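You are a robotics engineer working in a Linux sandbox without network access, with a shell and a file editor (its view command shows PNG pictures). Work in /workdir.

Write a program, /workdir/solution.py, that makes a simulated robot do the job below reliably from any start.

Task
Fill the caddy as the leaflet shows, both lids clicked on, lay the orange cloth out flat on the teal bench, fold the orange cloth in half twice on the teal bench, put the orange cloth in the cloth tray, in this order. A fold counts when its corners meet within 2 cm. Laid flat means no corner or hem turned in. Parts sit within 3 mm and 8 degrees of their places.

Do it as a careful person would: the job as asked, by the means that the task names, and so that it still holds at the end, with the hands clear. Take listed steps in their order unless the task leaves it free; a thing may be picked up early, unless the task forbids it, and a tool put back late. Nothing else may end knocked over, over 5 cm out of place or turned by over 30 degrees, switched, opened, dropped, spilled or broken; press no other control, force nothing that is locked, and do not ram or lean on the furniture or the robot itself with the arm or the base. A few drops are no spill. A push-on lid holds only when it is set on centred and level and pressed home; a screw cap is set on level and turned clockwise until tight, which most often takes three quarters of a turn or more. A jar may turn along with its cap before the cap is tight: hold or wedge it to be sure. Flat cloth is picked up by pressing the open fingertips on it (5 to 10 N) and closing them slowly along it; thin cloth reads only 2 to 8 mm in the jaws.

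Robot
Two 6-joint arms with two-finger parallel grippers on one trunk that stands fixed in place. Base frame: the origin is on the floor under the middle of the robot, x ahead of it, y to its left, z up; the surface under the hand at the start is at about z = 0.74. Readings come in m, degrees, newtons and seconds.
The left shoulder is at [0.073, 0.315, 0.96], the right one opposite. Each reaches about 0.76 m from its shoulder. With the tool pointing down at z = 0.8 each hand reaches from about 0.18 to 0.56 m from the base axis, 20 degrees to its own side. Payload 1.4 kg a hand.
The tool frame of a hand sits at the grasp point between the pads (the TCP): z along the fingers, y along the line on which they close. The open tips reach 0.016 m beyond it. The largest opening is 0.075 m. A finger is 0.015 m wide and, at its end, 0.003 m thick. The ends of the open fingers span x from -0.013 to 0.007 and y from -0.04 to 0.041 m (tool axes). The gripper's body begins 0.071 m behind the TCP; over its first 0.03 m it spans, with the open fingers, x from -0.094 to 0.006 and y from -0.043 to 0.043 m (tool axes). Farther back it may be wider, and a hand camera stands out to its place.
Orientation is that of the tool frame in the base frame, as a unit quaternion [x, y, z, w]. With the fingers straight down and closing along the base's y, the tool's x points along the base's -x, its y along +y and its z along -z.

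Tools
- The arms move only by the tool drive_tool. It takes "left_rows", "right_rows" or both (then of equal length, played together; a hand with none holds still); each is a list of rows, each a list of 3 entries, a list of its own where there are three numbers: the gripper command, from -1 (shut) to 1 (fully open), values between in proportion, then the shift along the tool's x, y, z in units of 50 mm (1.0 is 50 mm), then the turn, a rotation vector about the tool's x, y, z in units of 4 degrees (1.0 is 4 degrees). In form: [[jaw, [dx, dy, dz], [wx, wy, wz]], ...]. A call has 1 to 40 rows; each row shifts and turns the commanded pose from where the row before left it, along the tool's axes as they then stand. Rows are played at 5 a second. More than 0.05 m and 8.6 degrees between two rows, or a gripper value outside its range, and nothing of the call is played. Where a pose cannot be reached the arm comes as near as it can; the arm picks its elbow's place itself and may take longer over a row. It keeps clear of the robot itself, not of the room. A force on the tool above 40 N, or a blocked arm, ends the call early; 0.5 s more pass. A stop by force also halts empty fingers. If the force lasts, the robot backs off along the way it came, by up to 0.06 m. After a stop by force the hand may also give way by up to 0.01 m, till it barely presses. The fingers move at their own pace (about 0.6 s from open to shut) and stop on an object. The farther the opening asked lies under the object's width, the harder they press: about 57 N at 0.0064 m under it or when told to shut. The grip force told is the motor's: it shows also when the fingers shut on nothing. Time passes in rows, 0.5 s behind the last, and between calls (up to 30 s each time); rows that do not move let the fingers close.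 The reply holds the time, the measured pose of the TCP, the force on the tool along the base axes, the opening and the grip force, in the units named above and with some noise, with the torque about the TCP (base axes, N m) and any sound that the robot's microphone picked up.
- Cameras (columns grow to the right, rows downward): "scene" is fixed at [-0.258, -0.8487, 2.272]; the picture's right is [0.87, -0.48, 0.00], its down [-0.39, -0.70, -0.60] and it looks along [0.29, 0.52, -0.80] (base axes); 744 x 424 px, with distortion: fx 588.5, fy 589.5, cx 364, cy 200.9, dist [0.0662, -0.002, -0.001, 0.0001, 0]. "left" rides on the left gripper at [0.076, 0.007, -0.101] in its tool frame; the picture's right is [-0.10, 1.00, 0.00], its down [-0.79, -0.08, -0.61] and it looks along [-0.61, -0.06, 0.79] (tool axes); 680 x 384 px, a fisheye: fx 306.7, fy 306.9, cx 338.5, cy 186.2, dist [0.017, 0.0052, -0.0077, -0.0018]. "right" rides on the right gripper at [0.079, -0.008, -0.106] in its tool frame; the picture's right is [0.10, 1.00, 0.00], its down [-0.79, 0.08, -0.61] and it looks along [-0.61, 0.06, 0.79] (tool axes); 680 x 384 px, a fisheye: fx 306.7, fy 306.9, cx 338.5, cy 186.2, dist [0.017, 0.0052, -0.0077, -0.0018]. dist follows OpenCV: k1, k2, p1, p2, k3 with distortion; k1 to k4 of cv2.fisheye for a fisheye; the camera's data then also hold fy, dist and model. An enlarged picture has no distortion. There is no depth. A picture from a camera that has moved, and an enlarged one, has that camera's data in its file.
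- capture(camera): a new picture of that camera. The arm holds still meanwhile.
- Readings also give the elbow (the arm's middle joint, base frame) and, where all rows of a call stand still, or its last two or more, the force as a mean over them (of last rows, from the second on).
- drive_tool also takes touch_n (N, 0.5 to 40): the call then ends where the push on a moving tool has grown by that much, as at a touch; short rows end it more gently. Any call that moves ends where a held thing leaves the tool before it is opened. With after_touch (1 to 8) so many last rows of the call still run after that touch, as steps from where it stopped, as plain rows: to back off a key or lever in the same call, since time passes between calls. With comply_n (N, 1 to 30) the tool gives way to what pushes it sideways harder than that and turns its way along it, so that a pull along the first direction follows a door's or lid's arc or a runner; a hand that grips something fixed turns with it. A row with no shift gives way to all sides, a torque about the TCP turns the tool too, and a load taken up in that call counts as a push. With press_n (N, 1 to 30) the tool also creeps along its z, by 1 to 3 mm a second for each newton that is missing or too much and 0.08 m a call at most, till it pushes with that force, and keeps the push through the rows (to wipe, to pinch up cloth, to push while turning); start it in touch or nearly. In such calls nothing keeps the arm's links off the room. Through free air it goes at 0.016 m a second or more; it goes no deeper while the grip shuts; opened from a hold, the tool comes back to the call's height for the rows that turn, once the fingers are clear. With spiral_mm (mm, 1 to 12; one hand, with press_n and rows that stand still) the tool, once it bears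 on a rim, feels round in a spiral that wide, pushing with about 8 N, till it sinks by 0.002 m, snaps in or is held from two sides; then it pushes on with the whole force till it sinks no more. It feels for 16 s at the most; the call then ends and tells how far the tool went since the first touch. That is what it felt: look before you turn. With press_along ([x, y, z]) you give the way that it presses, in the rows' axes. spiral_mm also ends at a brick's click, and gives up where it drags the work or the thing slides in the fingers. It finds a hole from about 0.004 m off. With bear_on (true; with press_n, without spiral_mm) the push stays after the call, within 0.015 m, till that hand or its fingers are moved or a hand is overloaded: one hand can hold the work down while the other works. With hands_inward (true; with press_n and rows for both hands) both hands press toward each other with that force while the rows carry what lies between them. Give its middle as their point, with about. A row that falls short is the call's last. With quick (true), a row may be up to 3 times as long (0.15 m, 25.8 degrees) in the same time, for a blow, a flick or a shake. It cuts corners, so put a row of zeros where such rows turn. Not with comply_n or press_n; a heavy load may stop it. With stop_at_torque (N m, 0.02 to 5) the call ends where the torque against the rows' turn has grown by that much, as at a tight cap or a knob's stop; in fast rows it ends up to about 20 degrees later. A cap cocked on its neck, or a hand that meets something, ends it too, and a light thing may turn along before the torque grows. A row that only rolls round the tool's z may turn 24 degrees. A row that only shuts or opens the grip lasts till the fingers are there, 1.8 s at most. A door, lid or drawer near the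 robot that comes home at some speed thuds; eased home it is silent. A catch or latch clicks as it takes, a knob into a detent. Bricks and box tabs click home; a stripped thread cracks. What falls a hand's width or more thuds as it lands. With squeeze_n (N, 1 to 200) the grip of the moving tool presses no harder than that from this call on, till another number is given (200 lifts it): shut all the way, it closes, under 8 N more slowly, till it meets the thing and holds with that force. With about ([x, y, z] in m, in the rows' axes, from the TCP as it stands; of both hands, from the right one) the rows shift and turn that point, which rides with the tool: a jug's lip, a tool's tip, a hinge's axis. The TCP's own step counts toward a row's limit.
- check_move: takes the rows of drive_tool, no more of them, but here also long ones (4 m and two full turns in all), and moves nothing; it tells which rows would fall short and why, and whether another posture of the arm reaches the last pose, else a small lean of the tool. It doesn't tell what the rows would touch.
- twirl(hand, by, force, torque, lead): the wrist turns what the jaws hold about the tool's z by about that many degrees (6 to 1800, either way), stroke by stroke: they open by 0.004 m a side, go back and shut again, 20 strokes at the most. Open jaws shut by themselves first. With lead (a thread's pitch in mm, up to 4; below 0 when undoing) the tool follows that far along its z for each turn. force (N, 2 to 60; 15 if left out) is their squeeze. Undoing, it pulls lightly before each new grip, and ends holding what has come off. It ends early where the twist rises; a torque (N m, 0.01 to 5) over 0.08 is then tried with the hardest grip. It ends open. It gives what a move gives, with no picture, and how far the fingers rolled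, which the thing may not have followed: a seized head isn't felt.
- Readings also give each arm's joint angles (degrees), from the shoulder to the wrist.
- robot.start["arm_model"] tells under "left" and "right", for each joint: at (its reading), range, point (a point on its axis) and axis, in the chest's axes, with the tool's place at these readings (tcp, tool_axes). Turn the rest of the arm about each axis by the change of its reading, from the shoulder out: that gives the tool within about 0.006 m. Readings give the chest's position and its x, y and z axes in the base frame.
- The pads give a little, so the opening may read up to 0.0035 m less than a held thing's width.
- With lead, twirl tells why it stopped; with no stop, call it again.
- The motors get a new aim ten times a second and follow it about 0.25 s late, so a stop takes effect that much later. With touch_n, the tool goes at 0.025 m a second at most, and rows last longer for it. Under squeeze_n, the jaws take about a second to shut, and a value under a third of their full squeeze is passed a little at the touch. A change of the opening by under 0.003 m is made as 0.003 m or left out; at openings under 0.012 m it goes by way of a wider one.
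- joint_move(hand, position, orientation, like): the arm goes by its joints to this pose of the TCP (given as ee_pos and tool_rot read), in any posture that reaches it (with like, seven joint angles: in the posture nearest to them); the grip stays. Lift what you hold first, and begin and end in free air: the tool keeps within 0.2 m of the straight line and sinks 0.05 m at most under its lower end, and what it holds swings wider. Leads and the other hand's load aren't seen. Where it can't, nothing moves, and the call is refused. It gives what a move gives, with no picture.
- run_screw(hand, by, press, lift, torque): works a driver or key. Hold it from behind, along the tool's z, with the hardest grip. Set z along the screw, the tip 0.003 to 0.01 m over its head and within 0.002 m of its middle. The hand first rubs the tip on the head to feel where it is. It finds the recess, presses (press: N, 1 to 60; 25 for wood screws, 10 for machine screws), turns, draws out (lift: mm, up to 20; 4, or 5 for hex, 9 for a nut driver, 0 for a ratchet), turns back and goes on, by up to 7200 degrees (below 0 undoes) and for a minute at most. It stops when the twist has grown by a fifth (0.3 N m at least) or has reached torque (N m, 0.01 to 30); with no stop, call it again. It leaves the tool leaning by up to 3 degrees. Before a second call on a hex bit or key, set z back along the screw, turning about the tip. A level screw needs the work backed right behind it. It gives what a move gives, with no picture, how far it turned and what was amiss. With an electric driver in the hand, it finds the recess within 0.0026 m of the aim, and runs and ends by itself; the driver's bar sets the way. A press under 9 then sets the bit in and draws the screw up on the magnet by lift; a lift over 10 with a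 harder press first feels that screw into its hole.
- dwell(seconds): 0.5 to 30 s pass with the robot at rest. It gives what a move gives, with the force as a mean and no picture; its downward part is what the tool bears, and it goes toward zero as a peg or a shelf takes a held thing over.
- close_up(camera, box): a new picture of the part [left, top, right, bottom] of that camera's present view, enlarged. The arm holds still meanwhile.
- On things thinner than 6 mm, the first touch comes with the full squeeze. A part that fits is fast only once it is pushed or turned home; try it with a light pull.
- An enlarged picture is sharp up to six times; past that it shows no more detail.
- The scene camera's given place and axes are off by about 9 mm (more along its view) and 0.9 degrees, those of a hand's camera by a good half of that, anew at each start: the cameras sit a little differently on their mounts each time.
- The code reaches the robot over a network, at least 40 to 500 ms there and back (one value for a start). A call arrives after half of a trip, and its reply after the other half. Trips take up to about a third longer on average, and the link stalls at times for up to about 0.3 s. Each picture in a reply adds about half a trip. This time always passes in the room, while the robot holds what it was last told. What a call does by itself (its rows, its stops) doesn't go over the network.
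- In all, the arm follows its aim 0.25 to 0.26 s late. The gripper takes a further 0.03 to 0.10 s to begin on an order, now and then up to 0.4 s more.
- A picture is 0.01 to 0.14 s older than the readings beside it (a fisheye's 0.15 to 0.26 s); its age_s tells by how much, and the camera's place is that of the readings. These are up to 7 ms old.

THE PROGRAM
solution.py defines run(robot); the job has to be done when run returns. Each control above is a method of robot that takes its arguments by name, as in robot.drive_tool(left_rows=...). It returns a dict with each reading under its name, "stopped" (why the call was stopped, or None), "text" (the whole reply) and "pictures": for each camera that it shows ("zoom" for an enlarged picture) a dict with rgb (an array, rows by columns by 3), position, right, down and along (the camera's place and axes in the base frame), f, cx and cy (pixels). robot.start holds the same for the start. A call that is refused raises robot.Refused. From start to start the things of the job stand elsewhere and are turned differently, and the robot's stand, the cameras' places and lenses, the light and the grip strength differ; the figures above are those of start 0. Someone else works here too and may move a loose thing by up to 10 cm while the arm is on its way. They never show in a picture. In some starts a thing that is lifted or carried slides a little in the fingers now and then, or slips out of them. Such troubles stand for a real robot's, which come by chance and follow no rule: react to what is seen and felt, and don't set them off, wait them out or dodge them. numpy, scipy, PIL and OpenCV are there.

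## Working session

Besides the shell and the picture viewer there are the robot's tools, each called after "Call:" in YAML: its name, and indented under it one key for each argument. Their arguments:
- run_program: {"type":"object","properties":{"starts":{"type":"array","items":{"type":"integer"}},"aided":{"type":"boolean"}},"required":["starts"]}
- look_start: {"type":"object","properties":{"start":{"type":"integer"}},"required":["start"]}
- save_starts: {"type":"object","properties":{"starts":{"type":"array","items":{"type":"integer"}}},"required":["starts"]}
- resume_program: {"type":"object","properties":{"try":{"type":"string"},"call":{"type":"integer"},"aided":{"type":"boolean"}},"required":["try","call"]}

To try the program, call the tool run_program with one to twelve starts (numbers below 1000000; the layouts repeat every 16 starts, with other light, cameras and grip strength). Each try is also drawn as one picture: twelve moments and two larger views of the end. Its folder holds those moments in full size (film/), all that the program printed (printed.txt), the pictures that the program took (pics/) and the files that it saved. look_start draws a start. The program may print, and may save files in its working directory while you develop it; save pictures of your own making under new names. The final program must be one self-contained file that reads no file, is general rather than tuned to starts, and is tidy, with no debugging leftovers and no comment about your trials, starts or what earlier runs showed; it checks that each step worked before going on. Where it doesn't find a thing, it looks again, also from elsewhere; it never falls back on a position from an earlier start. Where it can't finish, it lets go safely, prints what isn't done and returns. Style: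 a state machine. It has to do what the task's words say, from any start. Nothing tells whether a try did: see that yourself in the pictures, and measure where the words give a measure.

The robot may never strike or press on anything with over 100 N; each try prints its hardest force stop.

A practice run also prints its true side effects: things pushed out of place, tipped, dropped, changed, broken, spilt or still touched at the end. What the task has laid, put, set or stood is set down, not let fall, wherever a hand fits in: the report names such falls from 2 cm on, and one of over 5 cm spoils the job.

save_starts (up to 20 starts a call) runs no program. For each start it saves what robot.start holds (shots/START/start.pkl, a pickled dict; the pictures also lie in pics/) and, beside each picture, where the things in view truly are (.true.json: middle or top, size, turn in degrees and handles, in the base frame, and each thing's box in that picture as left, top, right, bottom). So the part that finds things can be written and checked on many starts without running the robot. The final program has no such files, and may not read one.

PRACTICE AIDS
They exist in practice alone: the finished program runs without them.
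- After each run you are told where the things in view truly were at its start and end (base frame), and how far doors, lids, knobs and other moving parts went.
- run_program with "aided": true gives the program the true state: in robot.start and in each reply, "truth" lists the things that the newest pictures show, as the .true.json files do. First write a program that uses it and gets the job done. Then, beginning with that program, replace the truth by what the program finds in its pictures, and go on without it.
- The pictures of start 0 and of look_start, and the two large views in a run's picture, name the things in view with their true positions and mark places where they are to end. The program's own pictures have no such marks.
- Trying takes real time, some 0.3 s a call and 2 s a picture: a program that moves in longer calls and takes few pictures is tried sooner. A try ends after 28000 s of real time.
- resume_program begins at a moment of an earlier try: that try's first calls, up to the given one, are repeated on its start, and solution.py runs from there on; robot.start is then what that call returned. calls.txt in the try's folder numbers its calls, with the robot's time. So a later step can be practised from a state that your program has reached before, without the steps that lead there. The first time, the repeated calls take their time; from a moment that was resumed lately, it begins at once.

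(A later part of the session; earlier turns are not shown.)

```bash
cd /workdir; cat src/p7_cloth.py
```

```text
# --------------------------------------------------------------------- cloth

CLOTH = 0.305
ZONE = Plan((0.13, -0.65), (0.8, 0.5), 0.002)
LONG_LAY = ((0.347, 0.31), (0.317, 0.28), (0.062, 0.045), (0.027, 0.033), (0.0, 0.025))
SHORT_LAY = ((0.24, 0.175), (0.21, 0.14), (0.15, 0.115), (0.035, 0.025), (0.0, 0.012))


class Shape:
    """The cloth's outline from above. Its tips and sides count from the near left corner and the near side."""

    def __init__(self, outline):
        self.outline = on_bench(outline)
        self.area = cv2.contourArea(np.float32(outline))
        quads = on_bench(list(itertools.combinations(cv2.convexHull(np.float32(outline))[:, 0].astype(float), 4)))
        tips = quads[cross(quads[:, 2] - quads[:, 0], quads[:, 3] - quads[:, 1])[:, 2].argmax()]
        self.tips = np.roll(tips, -np.argmin((tips + np.roll(tips, -1, 0))[:, 0]), 0)
        lines = []
        for i, (a, b) in enumerate(zip(self.tips, np.roll(self.tips, -1, 0))):
            length, out = norm(b - a), cross(unit(b - a), UP)
            part, bulge = (self.outline - a) @ (b - a) / length ** 2, (self.outline - a) @ out
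            middle = (np.abs(part - 0.5) < 0.33) & (bulge > -0.04)
            if middle.sum() < 5:
                raise Trouble("the cloth's outline is not clear")
            slope, offset = np.polyfit(part[middle], bulge[middle], 1)
            lines.append((a + out * offset, b - a + out * slope))
        self.corners = np.array([a + u * cross(b - a, v)[2] / cross(u, v)[2]
                                 for (a, u), (b, v) in zip(lines, lines[-1:] + lines)])
        self.middles = (self.corners + np.roll(self.corners, -1, 0)) / 2
        self.lengths = norm(self.corners - np.roll(self.corners, -1, 0))
        self.centre = self.corners.mean(0)
        self.spans = ((self.outline - self.centre) @ unit(self.corners - self.centre).T).max(0)

    def within(self, tip, depth):
        """A point that far inside a tip."""
        return tip + unit(self.outline[norm(self.outline - tip) < 0.04].mean(0) - tip) * depth

    def unevenness(self):
        """By what share the outline falls short of the whole square."""
        return max(1 - self.spans.min() / self.spans.max(), 1 - self.lengths.min() / self.lengths.max(),
                   1.01 - self.area / CLOTH ** 2)

    def corner(self, way):
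        """The index of the corner that lies farthest along a direction."""
        return int(np.argmax(self.corners @ way))


class Cloth:
    """Spreads, folds and stows the cloth."""

    def __init__(self, hands):
        self.hands = hands
        self.both = self.left, self.right = hands.left, hands.right

    @property
    def tray(self):
        return self.hands.survey.pose_of("tray")

    @property
    def site(self):
        """The middle of the free stretch of bench between tray and caddy."""
        return vec(np.clip(self.tray.p[0] + 0.01, 0.39, 0.43), self.tray.p[1] + 0.305, BENCH_Z)

    def _viewpoint(self, arm, target, alone):
        side, other = np.sign(arm.chain.base[1]), self.both[arm is self.left]
        for lean, distance, yaw in itertools.product((5, 10, 15, 20, 25, 30, 40), (0.44, 0.40), (55, 70, 40, 20, 0)):
            goal = self.hands.viewing(arm, target, pointing(-side * yaw, lean), distance, down=24)
            balls = arm.balls(goal)
            room = apart(balls, other.balls(other.pose)) - 0.03 if alone else (balls[:, 1] - target[1]) * side - BALL_RADII
            if arm.comfortable(goal) and np.all(room > 0):
                return goal
        raise Trouble("there is no view of the cloth")

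    @staticmethod
    def _outline(plan, pictures, z=BENCH_Z + 0.002):
        """The largest patch that some picture shows orange and none shows as bench or tray."""
        orange, teal, blue = (np.max([plan.view(picture, picture.colour(name), z) for picture in pictures], 0) > 0.5
                              for name in ("orange", "teal", "blue"))
        outlines = cv2.findContours(np.uint8(orange & ~teal & ~blue), cv2.RETR_EXTERNAL, cv2.CHAIN_APPROX_NONE)[0]
        outline = max(outlines, key=cv2.contourArea, default=None)
        if outline is None or cv2.contourArea(outline) * plan.cell ** 2 < 0.02 ** 2:
            raise Trouble("the cloth was not found")
        return plan.place(outline[:, 0, ::-1])

    def see(self, target, arms=None):
        """The cloth's shape, from pictures with the fingers open and shut."""
        hands, arms = self.hands, arms or self.both
        hands.travel({arm: self._viewpoint(arm, target, len(arms) == 1) for arm in arms}, 0.88, jaws=OPEN, rest=1)
        pictures = [hands.look(arm) for arm in arms]
        hands.grip(arms, 0.0)
        return Shape(self._outline(ZONE, pictures + [hands.look(arm) for arm in arms]))

    def spot_corner(self, arm, near, outward):
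        """The tip of a corner close by, and the direction into the cloth from it."""
        plan = Plan(near[:2] - 0.07, near[:2] + 0.07, 0.001)
        outline = on_bench(self._outline(plan, [self.hands.look(arm)]))
        tip = outline[np.argsort(outline @ outward)[-3:]].mean(0)
        if norm(tip - near) > 0.045:
            raise Trouble("the cloth's corner is not where it should be")
        return tip, unit(outline[norm(outline - tip) < 0.03].mean(0) - tip)

    def approach(self, spots, opening):
        """Bring the fingertips close over (point, yaw); a hand that holds the cloth leans out of the way."""
        hands = self.hands
        wishes = {arm: Stance(point + UP * 0.001, yaw, 0) for arm, (point, yaw) in spots.items()}
        holders = {arm: arm.stance for arm in self.both if arm.laden and arm not in spots}
        if holders:
            aside = hands.stances({**wishes, **holders}, opening, 0.03, ARM_GAP + 0.008)
            hands.sweep({arm: [aside[arm]] for arm in holders})
        stances = hands.stances(wishes, opening, sag=0.03)
        overs = hands.stances({arm: stance._replace(tip=tipped(*stance).p - tipped(*stance).R[:, 2] * 0.05)
                               for arm, stance in stances.items()}, opening)
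        hands.travel({arm: tipped(*stance) for arm, stance in overs.items()}, 0.82 if holders else 0.86,
                     jaws=opening, rest=1)
        return stances

    def touch_down(self, stances, force):
        hands, goals = self.hands, {arm: tipped(*stance) for arm, stance in stances.items()}
        hovers = {arm: shifted(goal, UP * 0.012) for arm, goal in goals.items()}
        hands.straight(hovers, 0.012, rest=1)
        hands.settle(hovers, 0.0015, 2)
        hands.straight(goals, 0.004)
        hands.push({arm: -force * UP for arm in stances})

    def pinch(self, stances, force=6, drift=np.zeros(3)):
        """Press the open fingertips on the cloth and close them along it."""
        hands, rows = self.hands, int(max(arm.jaw for arm in stances) / 0.005) + 1
        self.touch_down(stances, force)
        for _ in range(5):
            if hands.grip(stances, 0.0, rows, drift) and hands.grip(stances, 0.0, 2):
                break
            loose = [arm for arm in stances if arm.name in (hands.reply["stopped"] or "")]
            rows, drift = 4, np.zeros(3)
            if loose:
                hands.push({arm: -force * UP for arm in loose})
        self.check_hold(stances)

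    @staticmethod
    def check_hold(arms):
        if any(not 0.0008 < arm.width < 0.02 for arm in arms):
            raise Trouble("the cloth is not in the fingers")

    def rise(self, arms, height=0.07):
        self.hands.sweep({arm: [arm.stance._replace(tip=arm.stance.tip + UP * height)] for arm in arms})

    def release(self, arms, opening=0.04):
        self.hands.grip(arms, opening, 4)
        self.rise(arms)

    def line(self):
        """The middle, the heading and the length of the line from the right fingertips to the left."""
        left, right = (arm.stance.tip for arm in self.both)
        return (left + right) / 2, heading(left - right), norm(left - right)

    def swing(self, stops, length, step=0.015):
        """Carry the line between the hands through stops: (its middle, its heading, the two hands' yaws)."""
        self.hands.sweep({arm: [Stance(middle + towards(way) * length * side, yaws[i], 0) for middle, way, yaws in stops]
                          for i, (arm, side) in enumerate(zip(self.both, (0.5, -0.5)))}, step, rest=1)
        self.check_hold(self.both)

    def hoist(self, top, way, yaws, length):
        """Lift the cloth off the bench, then turn it in the air."""
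        middle, first, _ = self.line()
        held, spin = np.array([arm.stance.yaw for arm in self.both]), np.degrees(wrapped(np.radians(way - first)))
        aloft = vec((middle + top)[:2] / 2, top[2] - 0.25 * (top[2] - BENCH_Z))
        self.swing([(middle + UP * 0.05, first, held), (aloft, first, held)]
                   + [(top, first + spin * part, held + (yaws - held) * part) for part in (1 / 3, 2 / 3, 1)], length, 0.02)

    def spread(self, shape, side):
        """Take up one side by its corners, stretch it, and lay the cloth down by dragging it towards the robot."""
        ends = shape.tips[[side, (side + 1) % 4]]
        spin = np.degrees(wrapped(np.radians(90 - heading(ends[0] - ends[1]))))
        self.pinch(self.approach({arm: (shape.within(end, 0.018), yaw - spin / 2)
                                  for arm, end, yaw in zip(self.both, ends, (-45, 45))}, 0.05))
        yaws = np.clip([arm.stance.yaw + spin for arm in self.both], -100, 100)
        top, easy, length = self.site + UP * 0.32, np.array([-30.0, 30.0]), self.line()[2]
        self.hoist(top, 90, easy, length)
        while length < CLOTH - 0.028 and length - self.line()[2] < 0.01:
            length = min(length + 0.024, CLOTH - 0.028)
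            self.swing([(top, 90, easy)], length, 0.02)
        self.swing([(self.site + vec(back - 0.137, 0, height), 90, easy if height > 0.1 else yaws)
                    for back, height in LONG_LAY], self.line()[2])
        self.release(self.both)

    def drag(self, shape, away):
        """Press on the far or the near corners and pull them along and apart: what is turned under behind unrolls."""
        hands, leading, trailing = self.hands, *([[3, 2], [0, 1]][::1 if away else -1])
        spots = [shape.within(tip, 0.022) for tip in shape.tips[leading]]
        veer = 2 * (shape.spans[trailing] - 0.5 * shape.spans[leading]) @ [1, -1]
        middle = vec(0.63 if away else 0.285, self.site[1] + np.clip(veer, -0.02, 0.0 if away else 0.04), BENCH_Z)
        half = min(norm(spots[0] - spots[1]) + 0.04, CLOTH - 0.022) / 2
        stances = self.approach({arm: (spot, hands.bearing(arm, spot)) for arm, spot in zip(self.both, spots)}, 0.0)
        self.touch_down(stances, 3)
        hands.sweep({arm: [stances[arm]._replace(tip=middle + vec(0, side, 0.001), lean=0)]
                     for arm, side in zip(self.both, (half, -half))}, 0.012, press=3, rest=1)
        self.rise(self.both, 0.05)
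        return middle + vec(-0.135 if away else 0.135, 0, 0)

    def strip_place(self):
        """The middle and the heading of the once folded cloth; askew, so that both hands fit at its near end."""
        return vec(0.46, np.clip(0, self.tray.p[1] + 0.27, self.tray.p[1] + 0.28 + 0.07 * (self.tray.p[0] > 0.41)), BENCH_Z), 28.0

    def fold_once(self, shape):
        """Hang the cloth from the ends of its middle line and lay it down double. The right hand keeps its hold."""
        ends = shape.middles[[3, 1]]
        ends += unit(ends[::-1] - ends) * [[0.015], [0.012]]
        self.pinch(self.approach({arm: (end, heading(ends[0] - ends[1])) for arm, end in zip(self.both, ends)}, 0.05))
        centre, way = self.strip_place()
        stops = [(centre + towards(way + 90) * (back - CLOTH / 4) + UP * height, way, np.array([way, way]))
                 for back, height in SHORT_LAY]
        length = self.line()[2] + 0.003
        self.hoist(*stops[0], length)
        self.swing(stops[1:], length, 0.012)
        self.release([self.left])
        return centre, way

    def fold_twice(self, strip, way):
        """Carry the near end over to the far one. The hands turn as the end does, so that it comes to lie flat."""
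        hands, left, right = self.hands, self.left, self.right
        near, far = (strip.corners[strip.corner(towards(way + angle))] for angle in (135, 45))
        way = heading(far - near)
        along, across = towards(way), towards(way + 90)
        left.strictness = 5
        stance = self.approach({left: (near + towards(way - 45) * 0.016, way - 45)}, 0.06)[left]
        tip, inward = self.spot_corner(left, near, towards(way + 135))
        self.pinch({left: stance._replace(tip=tip + inward * 0.016 + UP * 0.001)})
        left.strictness = right.strictness = 2
        starts, width = on_bench([arm.stance.tip for arm in self.both]), self.line()[2]

        def arc(corner, *stops):
            ends = corner - across * [[0.002], [0.002 + width]] - along * [[0.043], [0.028]]
            hands.sweep({arm: [Stance(start + (end - start) * part + UP * height, way + first + spin * turned, 0)
                               for part, height, turned in stops]
                         for arm, start, end, first, spin in zip(self.both, starts, ends, (-45, 0), (-90, -130))},
                        0.01, rest=1)
            self.check_hold(self.both)

        far = far - along * 0.09
        arc(far, (0, 0.04, 0.2), (0, 0.13, 0.6), (0.25, 0.11, 0.8), (0.7, 0.045, 1))
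        far = self.spot_corner(left, far, towards(way + 45))[0]
        arc(far, (1, 0.014, 1))
        self.release(self.both)
        return far, way

    def smooth(self, corner, way, inside):
        """Sweep the fingertips outward just over the top layers, which turns a curled corner flat."""
        hands, along = self.hands, towards(way)
        start = corner - along * 0.065 - towards(way + 90) * inside + UP * 0.009
        stance = hands.stances({self.left: Stance(start, way - 90, 0)}, 0.0)[self.left]
        goal = {self.left: tipped(*stance)}
        hands.travel({self.left: shifted(tipped(*stance), UP * 0.03)}, 0.82, jaws=0.0)
        hands.straight(goal, 0.008, rest=1)
        hands.settle(goal, 0.001, 2)
        hands.sweep({self.left: [stance._replace(tip=start + along * ahead + UP * height)
                                 for ahead, height in ((0.08, 0), (0.09, 0.03))]}, 0.008)

    def stow(self, packet, way):
        """Take the packet by its last crease, which wraps all layers, and draw it over the rim into the tray."""
        hands, right = self.hands, self.right
        side = int(np.argmax(packet.middles @ towards(way + 180)))
        first = heading(cross(packet.corners[(side + 1) % 4] - packet.corners[side], UP)) % 360
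        last = 270 + np.degrees(wrapped(4 * turn_of(self.tray.R)[2]) / 4)
        spot = packet.middles[side] - towards(first) * 0.008
        hands.park(self.left)
        right.strictness = 4
        self.pinch(self.approach({right: (spot, first - 270)}, 0.044), 5, -towards(first) * 0.022)
        right.strictness = 1
        end = self.tray.p + towards(last) * 0.062
        stops = [(spot + UP * 0.015, first)] + [(end - towards(last) * back + UP * height, last) for back, height in (
            (0.24, 0.03), (0.2, 0.045), (0.1, 0.045), (0.02, 0.025), (0, 0.016))]
        hands.sweep({right: [Stance(tip, course - 270, 0) for tip, course in stops]}, 0.012, rest=1)
        self.check_hold([right])
        self.release([right], 0.03)
```

```bash
cd /workdir/src; cat p0_head.py p1_arm.py
```

```text
"""Fill the cleaning caddy, then flatten the cloth, fold it twice and put it in the tray."""
import itertools
import re
from collections import namedtuple
from contextlib import suppress

import cv2
import numpy as np
from scipy.linalg import block_diag
from scipy.ndimage import gaussian_filter1d
from scipy.spatial.transform import Rotation

BENCH_Z = 0.74
HANDS = ("left", "right")
OPEN = 0.075
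TIP = 0.015
UP = np.array([0.0, 0.0, 1.0])


class Trouble(Exception):
    """A step did not work; the state machine decides whether to try again."""


# ------------------------------------------------------------------ geometry

Pose = namedtuple("Pose", "p R")
Stance = namedtuple("Stance", "tip yaw lean")


def vec(*parts):
    return np.hstack(parts).astype(float)


def norm(v):
    return np.linalg.norm(v, axis=-1)


def unit(v):
    v = np.asarray(v, float)
    return v / (norm(v)[..., None] + 1e-12)


def dot(a, b):
    return (a * b).sum(-1)


def cross(a, b):
    return a[..., [1, 2, 0]] * b[..., [2, 0, 1]] - a[..., [2, 0, 1]] * b[..., [1, 2, 0]]


def spun(axis, angle, v):
    """Vectors turned about unit axes."""
    cos, sin = np.cos(angle)[..., None], np.sin(angle)[..., None]
    return v * cos + cross(axis, v) * sin + axis * dot(axis, v)[..., None] * (1 - cos)


def turn(rotvec):
    return cv2.Rodrigues(np.asarray(rotvec, float))[0]


def turn_of(matrix):
    return Rotation.from_matrix(matrix).as_rotvec()


def squared_up(matrix):
    u, _, v = np.linalg.svd(matrix)
    return u @ v


def angle_about(axis, a, b):
    return np.arctan2(dot(axis, cross(a, b)), dot(a, b) - dot(a, axis) * dot(b, axis))


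def wrapped(angle):
    return (angle + np.pi) % (2 * np.pi) - np.pi


def heading(v):
    return np.degrees(np.arctan2(v[1], v[0]))


def towards(degrees):
    angle = np.radians(degrees)
    return np.stack([np.cos(angle), np.sin(angle), 0 * angle], -1)


def on_bench(xy):
    xy = np.asarray(xy)[..., :2]
    return np.concatenate([xy, np.full_like(xy[..., :1], BENCH_Z)], -1)


def pointing(yaw=0.0, lean=0.0):
    """Tool axes with the jaws level: the camera looks along yaw, and the fingers lean that way."""
    yaw, lean = np.broadcast_arrays(yaw, lean)
    across = towards(yaw + 90)
    along = spun(across, -np.radians(lean), -UP)
    return np.stack([cross(across, along), across, along], -1)


def tipped(tip, yaw, lean):
    """The tool's pose with the lowest edge of its fingertips at a point."""
    rot, edge = pointing(yaw, lean), 0.006 * np.clip(np.asarray(lean) / 10, -1, 1)
    return Pose(tip - rot[..., 2] * TIP - rot[..., 0] * edge[..., None], rot)


def stance_of(pose):
    yaw = heading(cross(pose.R[:, 1], UP))
    lean = np.degrees(np.arctan2(pose.R[:, 2] @ towards(yaw), -pose.R[2, 2]))
    return Stance(pose.p - tipped(0, yaw, lean).p, yaw, lean)


def stacked(poses):
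    return Pose(*map(np.array, zip(*poses)))


def picked(poses, which):
    return Pose(poses.p[which], poses.R[which])


def shifted(pose, by):
    return Pose(pose.p + by, pose.R)


def between(a, b, part):
    return Pose(a.p + (b.p - a.p) * part, a.R @ turn(turn_of(a.R.T @ b.R) * part))


def to_world(pose, points):
    return pose.p + np.asarray(points) @ pose.R.T


def carried(poses, points):
    """Where each of several poses takes the same points."""
    return poses.p[..., None, :] + points @ np.swapaxes(poses.R, -1, -2)


def to_local(pose, points):
    return (np.asarray(points) - pose.p) @ pose.R



def joint(outer, inner):
    """A pose that is given in the axes of another."""
    return Pose(to_world(outer, inner.p), outer.R @ inner.R)


def relative(outer, pose):
    return Pose(to_local(outer, pose.p), outer.R.T @ pose.R)


def upright(point):
    return Pose(point, np.eye(3))

# ---------------------------------------------------------------------- arms

JOINTS = [0, 1, 3, 4, 5, 6]
LIMIT_MARGIN = np.radians(3.0)
HAND_MASS_CENTRE = np.array([-0.04, 0.0, -0.12])
STIFFNESS = np.array([80.0, 80.0, 80.0, 10.0, 10.0, 10.0])
BACKMOST_SHOULDER = np.radians(-26)
LEAST_BEND = np.radians(15)
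RUN_UP = np.radians([0.4, 1.3, 1.8, 1.8, 1.0, 1.0])
HAND_BALLS = np.array([(0, 0, 0), (-0.044, 0.035, -0.08), (-0.044, -0.035, -0.08), (-0.044, 0, -0.166),
                       (0.078, 0, -0.115)])
BALL_RADII = np.array([0.025, 0.054, 0.054, 0.078, 0.05, 0.075, 0.07, 0.075, 0.082])
PLATFORM_EDGE = np.array([0.16, 0.87])


def apart(first, second):
    """The gap between two arms, given the middles of their balls."""
    return (norm(first[..., None, :] - second[..., None, :, :]) - BALL_RADII - BALL_RADII[:, None]).min((-1, -2))


class Chain:
    """Kinematics of one arm: a turret, three parallel pitch joints and a two-axis wrist."""

    def __init__(self, model, chest):
        self.at = np.radians(model["at"])[JOINTS]
        self.low, self.high = np.radians(model["range"])[JOINTS].T
        self.points = np.array(model["point"])[JOINTS] + chest
        self.axes = unit(np.array(model["axis"])[JOINTS])
        self.tool = Pose(np.array(model["tcp"]) + chest, squared_up(np.array(model["tool_axes"]).T))
        self.wrist = self.points[5] + self.axes[5] * ((self.points[4] - self.points[5]) @ self.axes[5])
        self.radial = cross(self.axes[1], UP)
        self.base = self.points[0]
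        self.upper, self.fore = (self._in_plane(link) for link in np.diff(self.points[1:4], axis=0))
        self.low[1:3] = BACKMOST_SHOULDER, self.at[2] - np.angle(self.fore / self.upper) + LEAST_BEND

    def frames(self, q):
        """The tool's pose, and a point on and the direction of each joint's axis."""
        rot, shift, points, axes = np.eye(3), np.zeros(3), [], []
        for point, axis, angle in zip(self.points, self.axes, q - self.at):
            points.append(rot @ point + shift)
            axes.append(rot @ axis)
            step = turn(axis * angle)
            shift, rot = shift + rot @ (point - step @ point), rot @ step
        return Pose(rot @ self.tool.p + shift, rot @ self.tool.R), np.array(points), np.array(axes)

    def forward(self, q):
        return self.frames(q)[0]

    def jacobian(self, q, at=None):
        pose, points, axes = self.frames(q)
        return np.vstack([np.cross(axes, (pose.p if at is None else at) - points).T, axes.T])

    def _in_plane(self, v):
        return v[..., 2] + 1j * dot(v, self.radial)

    def links(self, q):
        """Where the elbow and the forearm's end are, for one or many sets of joint angles."""
        swing, first, second = np.moveaxis(q - self.at, -1, 0)[:3]
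        elbow = spun(self.axes[1], first, self.points[2] - self.points[1]) + self.points[1] - self.base
        end = spun(self.axes[1], first + second, self.points[3] - self.points[2]) + elbow
        return [self.base + spun(self.axes[0], swing, point) for point in (elbow, end)]

    def inverse(self, pose):
        """Elbow-up joint angles for one or many poses; beyond reach the elbow comes out straight."""
        pitch_axis, tool = self.axes[1], self.tool
        wrist = pose.p + pose.R @ to_local(tool, self.wrist) - self.base
        swing = angle_about(UP, self.radial, wrist)
        wrist, back, along = (spun(UP, -swing, v) for v in (wrist, pose.R[..., 0], pose.R[..., 2]))
        tilt_axis = np.sign(self.axes[4] @ cross(pitch_axis, tool.R[:, 2])) * unit(cross(pitch_axis, along))
        pitch = angle_about(pitch_axis, self.axes[4], tilt_axis)
        link, tool_back, tool_along, roll_axis = (spun(pitch_axis, pitch, v) for v in (
            self.points[3] - self.wrist, tool.R[:, 0], tool.R[:, 2], self.axes[5]))
        span = self._in_plane(self.base + wrist + link - self.points[1])
        cosine = (abs(self.upper) ** 2 + abs(span) ** 2 - abs(self.fore) ** 2) / (2 * abs(self.upper) * abs(span))
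        elbow = abs(self.upper) * span / abs(span) * np.exp(-1j * np.arccos(np.clip(cosine, -1, 1)))
        first, second = np.angle(elbow / self.upper), np.angle((span - elbow) / self.fore)
        tilt = angle_about(tilt_axis, tool_along, along)
        roll = angle_about(spun(tilt_axis, tilt, roll_axis), spun(tilt_axis, tilt, tool_back), back)
        q = self.at + np.stack([swing * self.axes[0][2], first, second - first, pitch - second, tilt, roll], -1)
        middle = (self.low + self.high) / 2
        return middle + wrapped(q - middle)

    def room(self, q):
        return np.minimum(q - self.low, self.high - q).min(-1)

    def refine(self, q, pose, spread=0.001):
        """Joint angles near q that fit a read pose."""
        for _ in range(2):
            now, jac = self.forward(q), self.jacobian(q)
            weight = 1 / vec([1e-4] * 3, [spread] * 3)
            miss = vec(pose.p - now.p, turn_of(pose.R @ now.R.T)) * weight
            jac = jac * weight[:, None]
            q = q + np.linalg.solve(jac.T @ jac + np.eye(6) / 0.001 ** 2, jac.T @ miss)
        return q


class Arm:
    """One arm: its readings, the pose it was last told, its friction and its calibration."""

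    strictness = 1.0

    def __init__(self, name, start):
        self.name = name
        self.chain = Chain(start["arm_model"][name], np.array(start["chest position"]))
        self.q = self.chain.at.copy()
        self.told = self.chain.tool
        self.jaw = self.width = start[name + "_width"]
        self.force = np.zeros(3)
        self.squeeze = 0.0
        self.drag = np.radians([[0.35, 1.1, 0.8, 0.8, 0.8, 0.8]]) * [[-1], [1]]
        self.way = np.zeros(6)
        self.astray = False
        self.errors = np.zeros(13)
        camera = Picture(start["pictures"][name]).pose
        self.mount = Pose(to_local(self.chain.tool, camera.p), self.chain.tool.R.T @ camera.R)

    def read(self, reply):
        name = self.name
        if name + "_ee_pos" not in reply:
            return
        pose = Pose(np.array(reply[name + "_ee_pos"]), Rotation.from_quat(reply[name + "_tool_rot"]).as_matrix())
        self.q = self.chain.refine(np.radians(reply[name + "_joint angles"])[JOINTS], pose)
        self.width = reply[name + "_width"]
        self.squeeze = reply[name + "_finger_force"]
        self.force = np.array(reply.get(name + "_mean force", reply[name + "_force"]))

    def error_basis(self, q, pose):
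        """How the joints' true angles depend on their errors: offsets, the elbow's sag and the turret's scale."""
        chain = self.chain
        lever = pose.p + pose.R @ HAND_MASS_CENTRE - chain.links(q)[0]
        basis = np.tile(np.eye(6, 8), q.shape[:-1] + (1, 1))
        basis[..., 2, 6] = dot(cross(lever, -UP), spun(chain.axes[0], q[..., 0] - chain.at[0], chain.axes[2]))
        basis[..., 0, 7] = q[..., 0]
        return basis

    def true_pose(self, q, errors):
        """The errors are eight of the joints, then the shift and the tilt of the arm's foot."""
        tool = self.chain.forward(q + self.error_basis(q, self.chain.forward(q)) @ errors[:8])
        foot, tilt = self.chain.base, turn(vec(errors[11:], 0))
        return Pose(foot + errors[8:11] + tilt @ (tool.p - foot), tilt @ tool.R)

    def error_jacobian(self, q):
        pose = self.chain.forward(q)
        swivel = np.cross(np.eye(3), pose.p - self.chain.base).T
        foot = np.block([[np.eye(3), swivel], [np.zeros((3, 3)), np.eye(3)]])
        return np.hstack([self.chain.jacobian(q) @ self.error_basis(q, pose), foot[:, :5]])

    @property
    def pose(self):
        return self.true_pose(self.q, self.errors)

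    @property
    def stance(self):
        return stance_of(self.pose)

    @property
    def laden(self):
        return self.width > self.jaw + 0.0008 and self.jaw < 0.001

    def solve(self, pose):
        """The readings at which the tool truly has a pose, or each of many."""
        foot, tilt = self.chain.base, turn(vec(self.errors[11:], 0))
        pose = Pose(foot + (pose.p - foot - self.errors[8:11]) @ tilt, tilt.T @ pose.R)
        q = self.chain.inverse(pose)
        return q - self.error_basis(q, pose) @ self.errors[:8]

    def reaches(self, pose, margin=LIMIT_MARGIN):
        return self.chain.room(self.solve(pose)) >= margin

    def balls(self, pose):
        """The middles of balls that enclose hand and forearm."""
        elbow, end = (point[..., None, :] for point in self.chain.links(self.solve(pose)))
        return np.concatenate([carried(pose, HAND_BALLS), end + (elbow - end) * [[0], [0.28], [0.56], [0.85]]], -2)

    def comfortable(self, pose, sag=0.0):
        """Whether poses are well in reach and, even if commanded that much lower, clear of the robot's platform."""
        beyond = np.maximum(self.balls(pose)[..., ::2] - PLATFORM_EDGE - [0, sag], 0)
        return self.reaches(pose, 2 * LIMIT_MARGIN) & np.all(norm(beyond) > BALL_RADII - 0.005, -1)

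    def joints_for(self, pose):
        if not self.reaches(pose, 0.0):
            raise Trouble(f"the {self.name} hand cannot reach {np.round(pose.p, 3)}")
        return self.solve(pose)

    @property
    def lag(self):
        return self.chain.refine(self.chain.inverse(self.told), self.told) - self.q

    def commands(self, path, share=1.0):
        """Joint commands that lead each moving joint by its friction."""
        lead, before, out = self.lag.clip(*self.drag), self.q, []
        for q in path:
            moving = np.abs(q - before) > np.radians(0.025)
            way = np.sign(q - before)
            drag = np.where(way > 0, self.drag[1], self.drag[0])
            lead = np.where(moving, drag * share, lead)
            self.way = np.where(moving, way, self.way)
            before = np.where(moving, q, before)
            out.append(q + lead if self.chain.room(q + lead) > 0 else q)
        return out

    def effort(self, q, force, point=(0, 0, TIP)):
        """The lead of the joints that makes a point of the tool push with a force."""
        return self.chain.jacobian(q, to_world(self.chain.forward(q), point))[:3].T @ force / STIFFNESS

    def learn(self, before):
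        """Take the lag of the joints that have just slid as their friction."""
        lag = self.lag
        for joint, moved in enumerate(self.q - before):
            if moved * self.way[joint] > np.radians(0.08) and abs(lag[joint]) < np.radians(3):
                side = int(moved > 0)
                gain = 0.8 if abs(moved) < np.radians(3) else 0.3
                self.drag[side, joint] += gain * (lag[joint] - self.drag[side, joint])
        self.drag.sort(axis=0)


class Motion:
    """Moves the arms in true coordinates and takes pictures."""

    def __init__(self, robot):
        self.robot = robot
        self.arms = {name: Arm(name, robot.start) for name in HANDS}
        self.reply, self.snaps = robot.start, 0

    def call(self, control, **arguments):
        try:
            reply = getattr(self.robot, control)(**arguments)
        except self.robot.Refused as refusal:
            raise Trouble(f"{control} was refused: {refusal}") from refusal
        for arm in self.arms.values():
            arm.read(reply)
        self.reply = reply
        self.snaps += bool(re.search(r"heard:.*(snap|click)", reply["text"]))
        return reply

    def play(self, tracks, **options):
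        """Play lists of (commanded pose, opening), one for each arm. True if all of it ran."""
        count = max(len(track) for track in tracks.values())
        tracks = {arm: [(arm.told, arm.jaw)] + track + track[-1:] * (count - len(track))
                  for arm, track in tracks.items()}
        steps = {arm: [track[0]] for arm, track in tracks.items()}
        for i in range(count):
            pairs = {arm: track[i:i + 2] for arm, track in tracks.items()}
            size = max(max(norm(b.p - a.p) / 0.049, norm(turn_of(a.R.T @ b.R)) / np.radians(8.4))
                       for (a, _), (b, _) in pairs.values())
            parts = int(size) + 1
            for arm, ((a, _), (b, jaw)) in pairs.items():
                steps[arm] += [(between(a, b, (k + 1) / parts), jaw) for k in range(parts)]
        total = len(next(iter(steps.values()))) - 1
        return all(self._drive({arm: track[i:i + 41] for arm, track in steps.items()}, options)
                   for i in range(0, total, 40))

    def _drive(self, tracks, options):
        rows = {arm.name + "_rows": [[float(np.clip(2 * jaw / OPEN - 1, -1, 1)),
                                      (to_local(a, b.p) / 0.05).round(7).tolist(),
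                                      (np.degrees(turn_of(a.R.T @ b.R)) / 4).round(7).tolist()]
                                     for (a, _), (b, jaw) in zip(track, track[1:])]
                for arm, track in tracks.items()}
        reply = self.call("drive_tool", **rows, **options)
        cut = reply["stopped"] or "out of reach" in reply["text"]
        row = re.search(r"row (\d+)", reply["stopped"] or reply["text"]) if cut else None
        for arm, track in tracks.items():
            last = min(int(row.group(1)), len(track) - 1) if row else len(track) - 1
            arm.told, arm.jaw = track[last]
            if "row's line" in reply["text"]:
                along = unit(arm.told.p - track[last - 1][0].p)
                arm.told = shifted(arm.told, along * ((arm.chain.forward(arm.q).p - arm.told.p) @ along))
            elif cut:
                arm.told = between(track[last - 1][0], arm.told, 0.5)
            arm.astray |= bool(cut)
        if "now the measured one" in reply["text"]:
            for arm in self.arms.values():
                arm.told, arm.astray = arm.chain.forward(arm.q), False
        return not cut

    def follow(self, paths, jaws=None, share=1.0, rest=0, press=0.0, **options):
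        """Take the arms through lists of joint readings, one a row, with the fingertips pressing down so hard."""
        tracks, befores = {}, {}
        for arm, path in paths.items():
            self.regain(arm)
            jaw = arm.jaw if jaws is None else jaws
            track = [(arm.chain.forward(q + arm.effort(q, -press * UP)), jaw) for q in arm.commands(path, share)]
            tracks[arm], befores[arm] = track + track[-1:] * rest, arm.q
        done = self.play(tracks, **options)
        if done and not press:
            for arm, before in befores.items():
                arm.learn(before)
        return done

    @staticmethod
    def paces(length, step):
        """Parts of a way, one a row, that start and end gently."""
        count = int(np.ceil(length / step)) or 1
        weights = np.minimum(np.minimum(np.arange(1, count + 3), np.arange(count + 2, 0, -1)), 3.0)
        if count < 3:
            weights = np.ones(count)
        return np.cumsum(weights) / weights.sum()

    def through(self, ways, step, **options):
        """Move at an even pace through lists of joint readings, equally many for each arm."""
        knots = {arm: np.array([arm.q, *way]) for arm, way in ways.items()}
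        lengths = [np.maximum(norm(np.diff([arm.chain.forward(q).p for q in way], axis=0)),
                              0.25 * np.abs(np.diff(way, axis=0)).max(1)) for arm, way in knots.items()]
        marks = vec(0, np.cumsum(np.max(lengths, 0) + 1e-6))
        parts = self.paces(marks[-1], step) * marks[-1]
        return self.follow({arm: np.column_stack([np.interp(parts, marks, joint) for joint in way.T])
                            for arm, way in knots.items()}, **options)

    def straight(self, goals, step=0.02, **options):
        """Move the tools along straight lines, cutting past what is out of reach on the way."""
        ways = {}
        for arm, goal in goals.items():
            poses = [between(arm.pose, goal, part) for part in np.arange(1, 8) / 8]
            way = np.array([arm.q, *map(arm.solve, poses), arm.joints_for(goal)])
            known = np.flatnonzero(vec(1, arm.chain.room(way[1:]) >= 0))
            ways[arm] = np.column_stack([np.interp(range(1, 9), known, joint) for joint in way[known].T])
        return self.through(ways, step, **options)

    def settle(self, goals, within=0.0005, tries=5, point=np.zeros(3)):
        """Creep on until a point of each tool is where the goals have it."""
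        for _ in range(tries):
            paths = {}
            for arm, goal in goals.items():
                now = arm.pose
                if (norm(to_world(now, point) - to_world(goal, point)) > within
                        or norm(turn_of(goal.R @ now.R.T)) > np.radians(0.2) + within * 8):
                    paths[arm] = [arm.joints_for(goal)]
            if not paths or not self.follow(paths, share=0.95, rest=1):
                return

    def edge_in(self, arm, goal, onward, point, tries):
        """Come to a pose with each joint sliding as it will when the tool goes on from there, so that friction repeats."""
        self.regain(arm)
        q = arm.joints_for(goal)
        way = arm.solve(shifted(goal, onward)) - q
        side, joints = (way > 0).astype(int), np.arange(6)
        start = q - np.sign(way) * np.maximum(np.abs(way), RUN_UP)
        for _ in range(tries):
            lead = arm.drag[side, joints]
            back = start + arm.drag[1 - side, joints]
            knots = arm.q + arm.lag, back, back, start + lead, q + lead + 0.15 * (start - q), q + lead, q + lead
            parts = int(4 + norm(arm.pose.p - goal.p) / 0.01), 2, 2, 6, 3, 1
            path = np.vstack([np.linspace(a, b, count + 1)[1:] for a, b, count in zip(knots, knots[1:], parts)])
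            if not self.play({arm: [(arm.chain.forward(command), arm.jaw) for command in path]}):
                raise Trouble(f"a move was stopped: {self.reply['stopped'] or 'out of reach'}")
            arm.drag[side, joints] += 0.7 * (arm.lag - lead)
            miss = to_world(arm.pose, point) - to_world(goal, point)
            if norm(miss * [1, 1, 0.3]) < 0.0007:
                break

    def go_on(self, arm, shift, step):
        """Move on the way that the joints are sliding, with the same lead."""
        lead, pose = arm.lag, arm.pose
        return self.play({arm: [(arm.chain.forward(arm.solve(shifted(pose, shift * part)) + lead), arm.jaw)
                                for part in self.paces(norm(shift), step)]})

    def regain(self, arm):
        """In free air, make sure of the commanded pose after a call that was cut short."""
        if arm.astray:
            now, arm.astray = arm.chain.forward(arm.q), False
            with suppress(Trouble):
                self.call("joint_move", hand=arm.name, position=now.p.tolist(),
                          orientation=Rotation.from_matrix(now.R).as_quat().tolist())
                arm.told = now

    def push(self, loads, point=(0, 0, TIP), rows=3, **options):
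        """Lead each tool from where it stands so that a point of it presses with a force."""
        return self.play({arm: [(arm.chain.forward(arm.q + arm.lag + arm.effort(arm.q, force, point) * share), arm.jaw)
                                for share in np.arange(1, rows + 1) / rows] for arm, force in loads.items()}, **options)

    def grip(self, arms, opening, rows=1, drift=np.zeros(3), **options):
        """Open or shut the fingers, evenly over some rows, while the hands drift."""
        return self.play({arm: [(shifted(arm.told, drift * part), arm.jaw + (opening - arm.jaw) * part)
                                for part in np.arange(1, rows + 1) / rows] for arm in arms}, **options)

    def picture(self, camera, box=None):
        if box is None:
            return Picture(self.call("capture", camera=camera)["pictures"][camera])
        return Picture(self.call("close_up", camera=camera, box=[int(v) for v in box])["pictures"]["zoom"])
```

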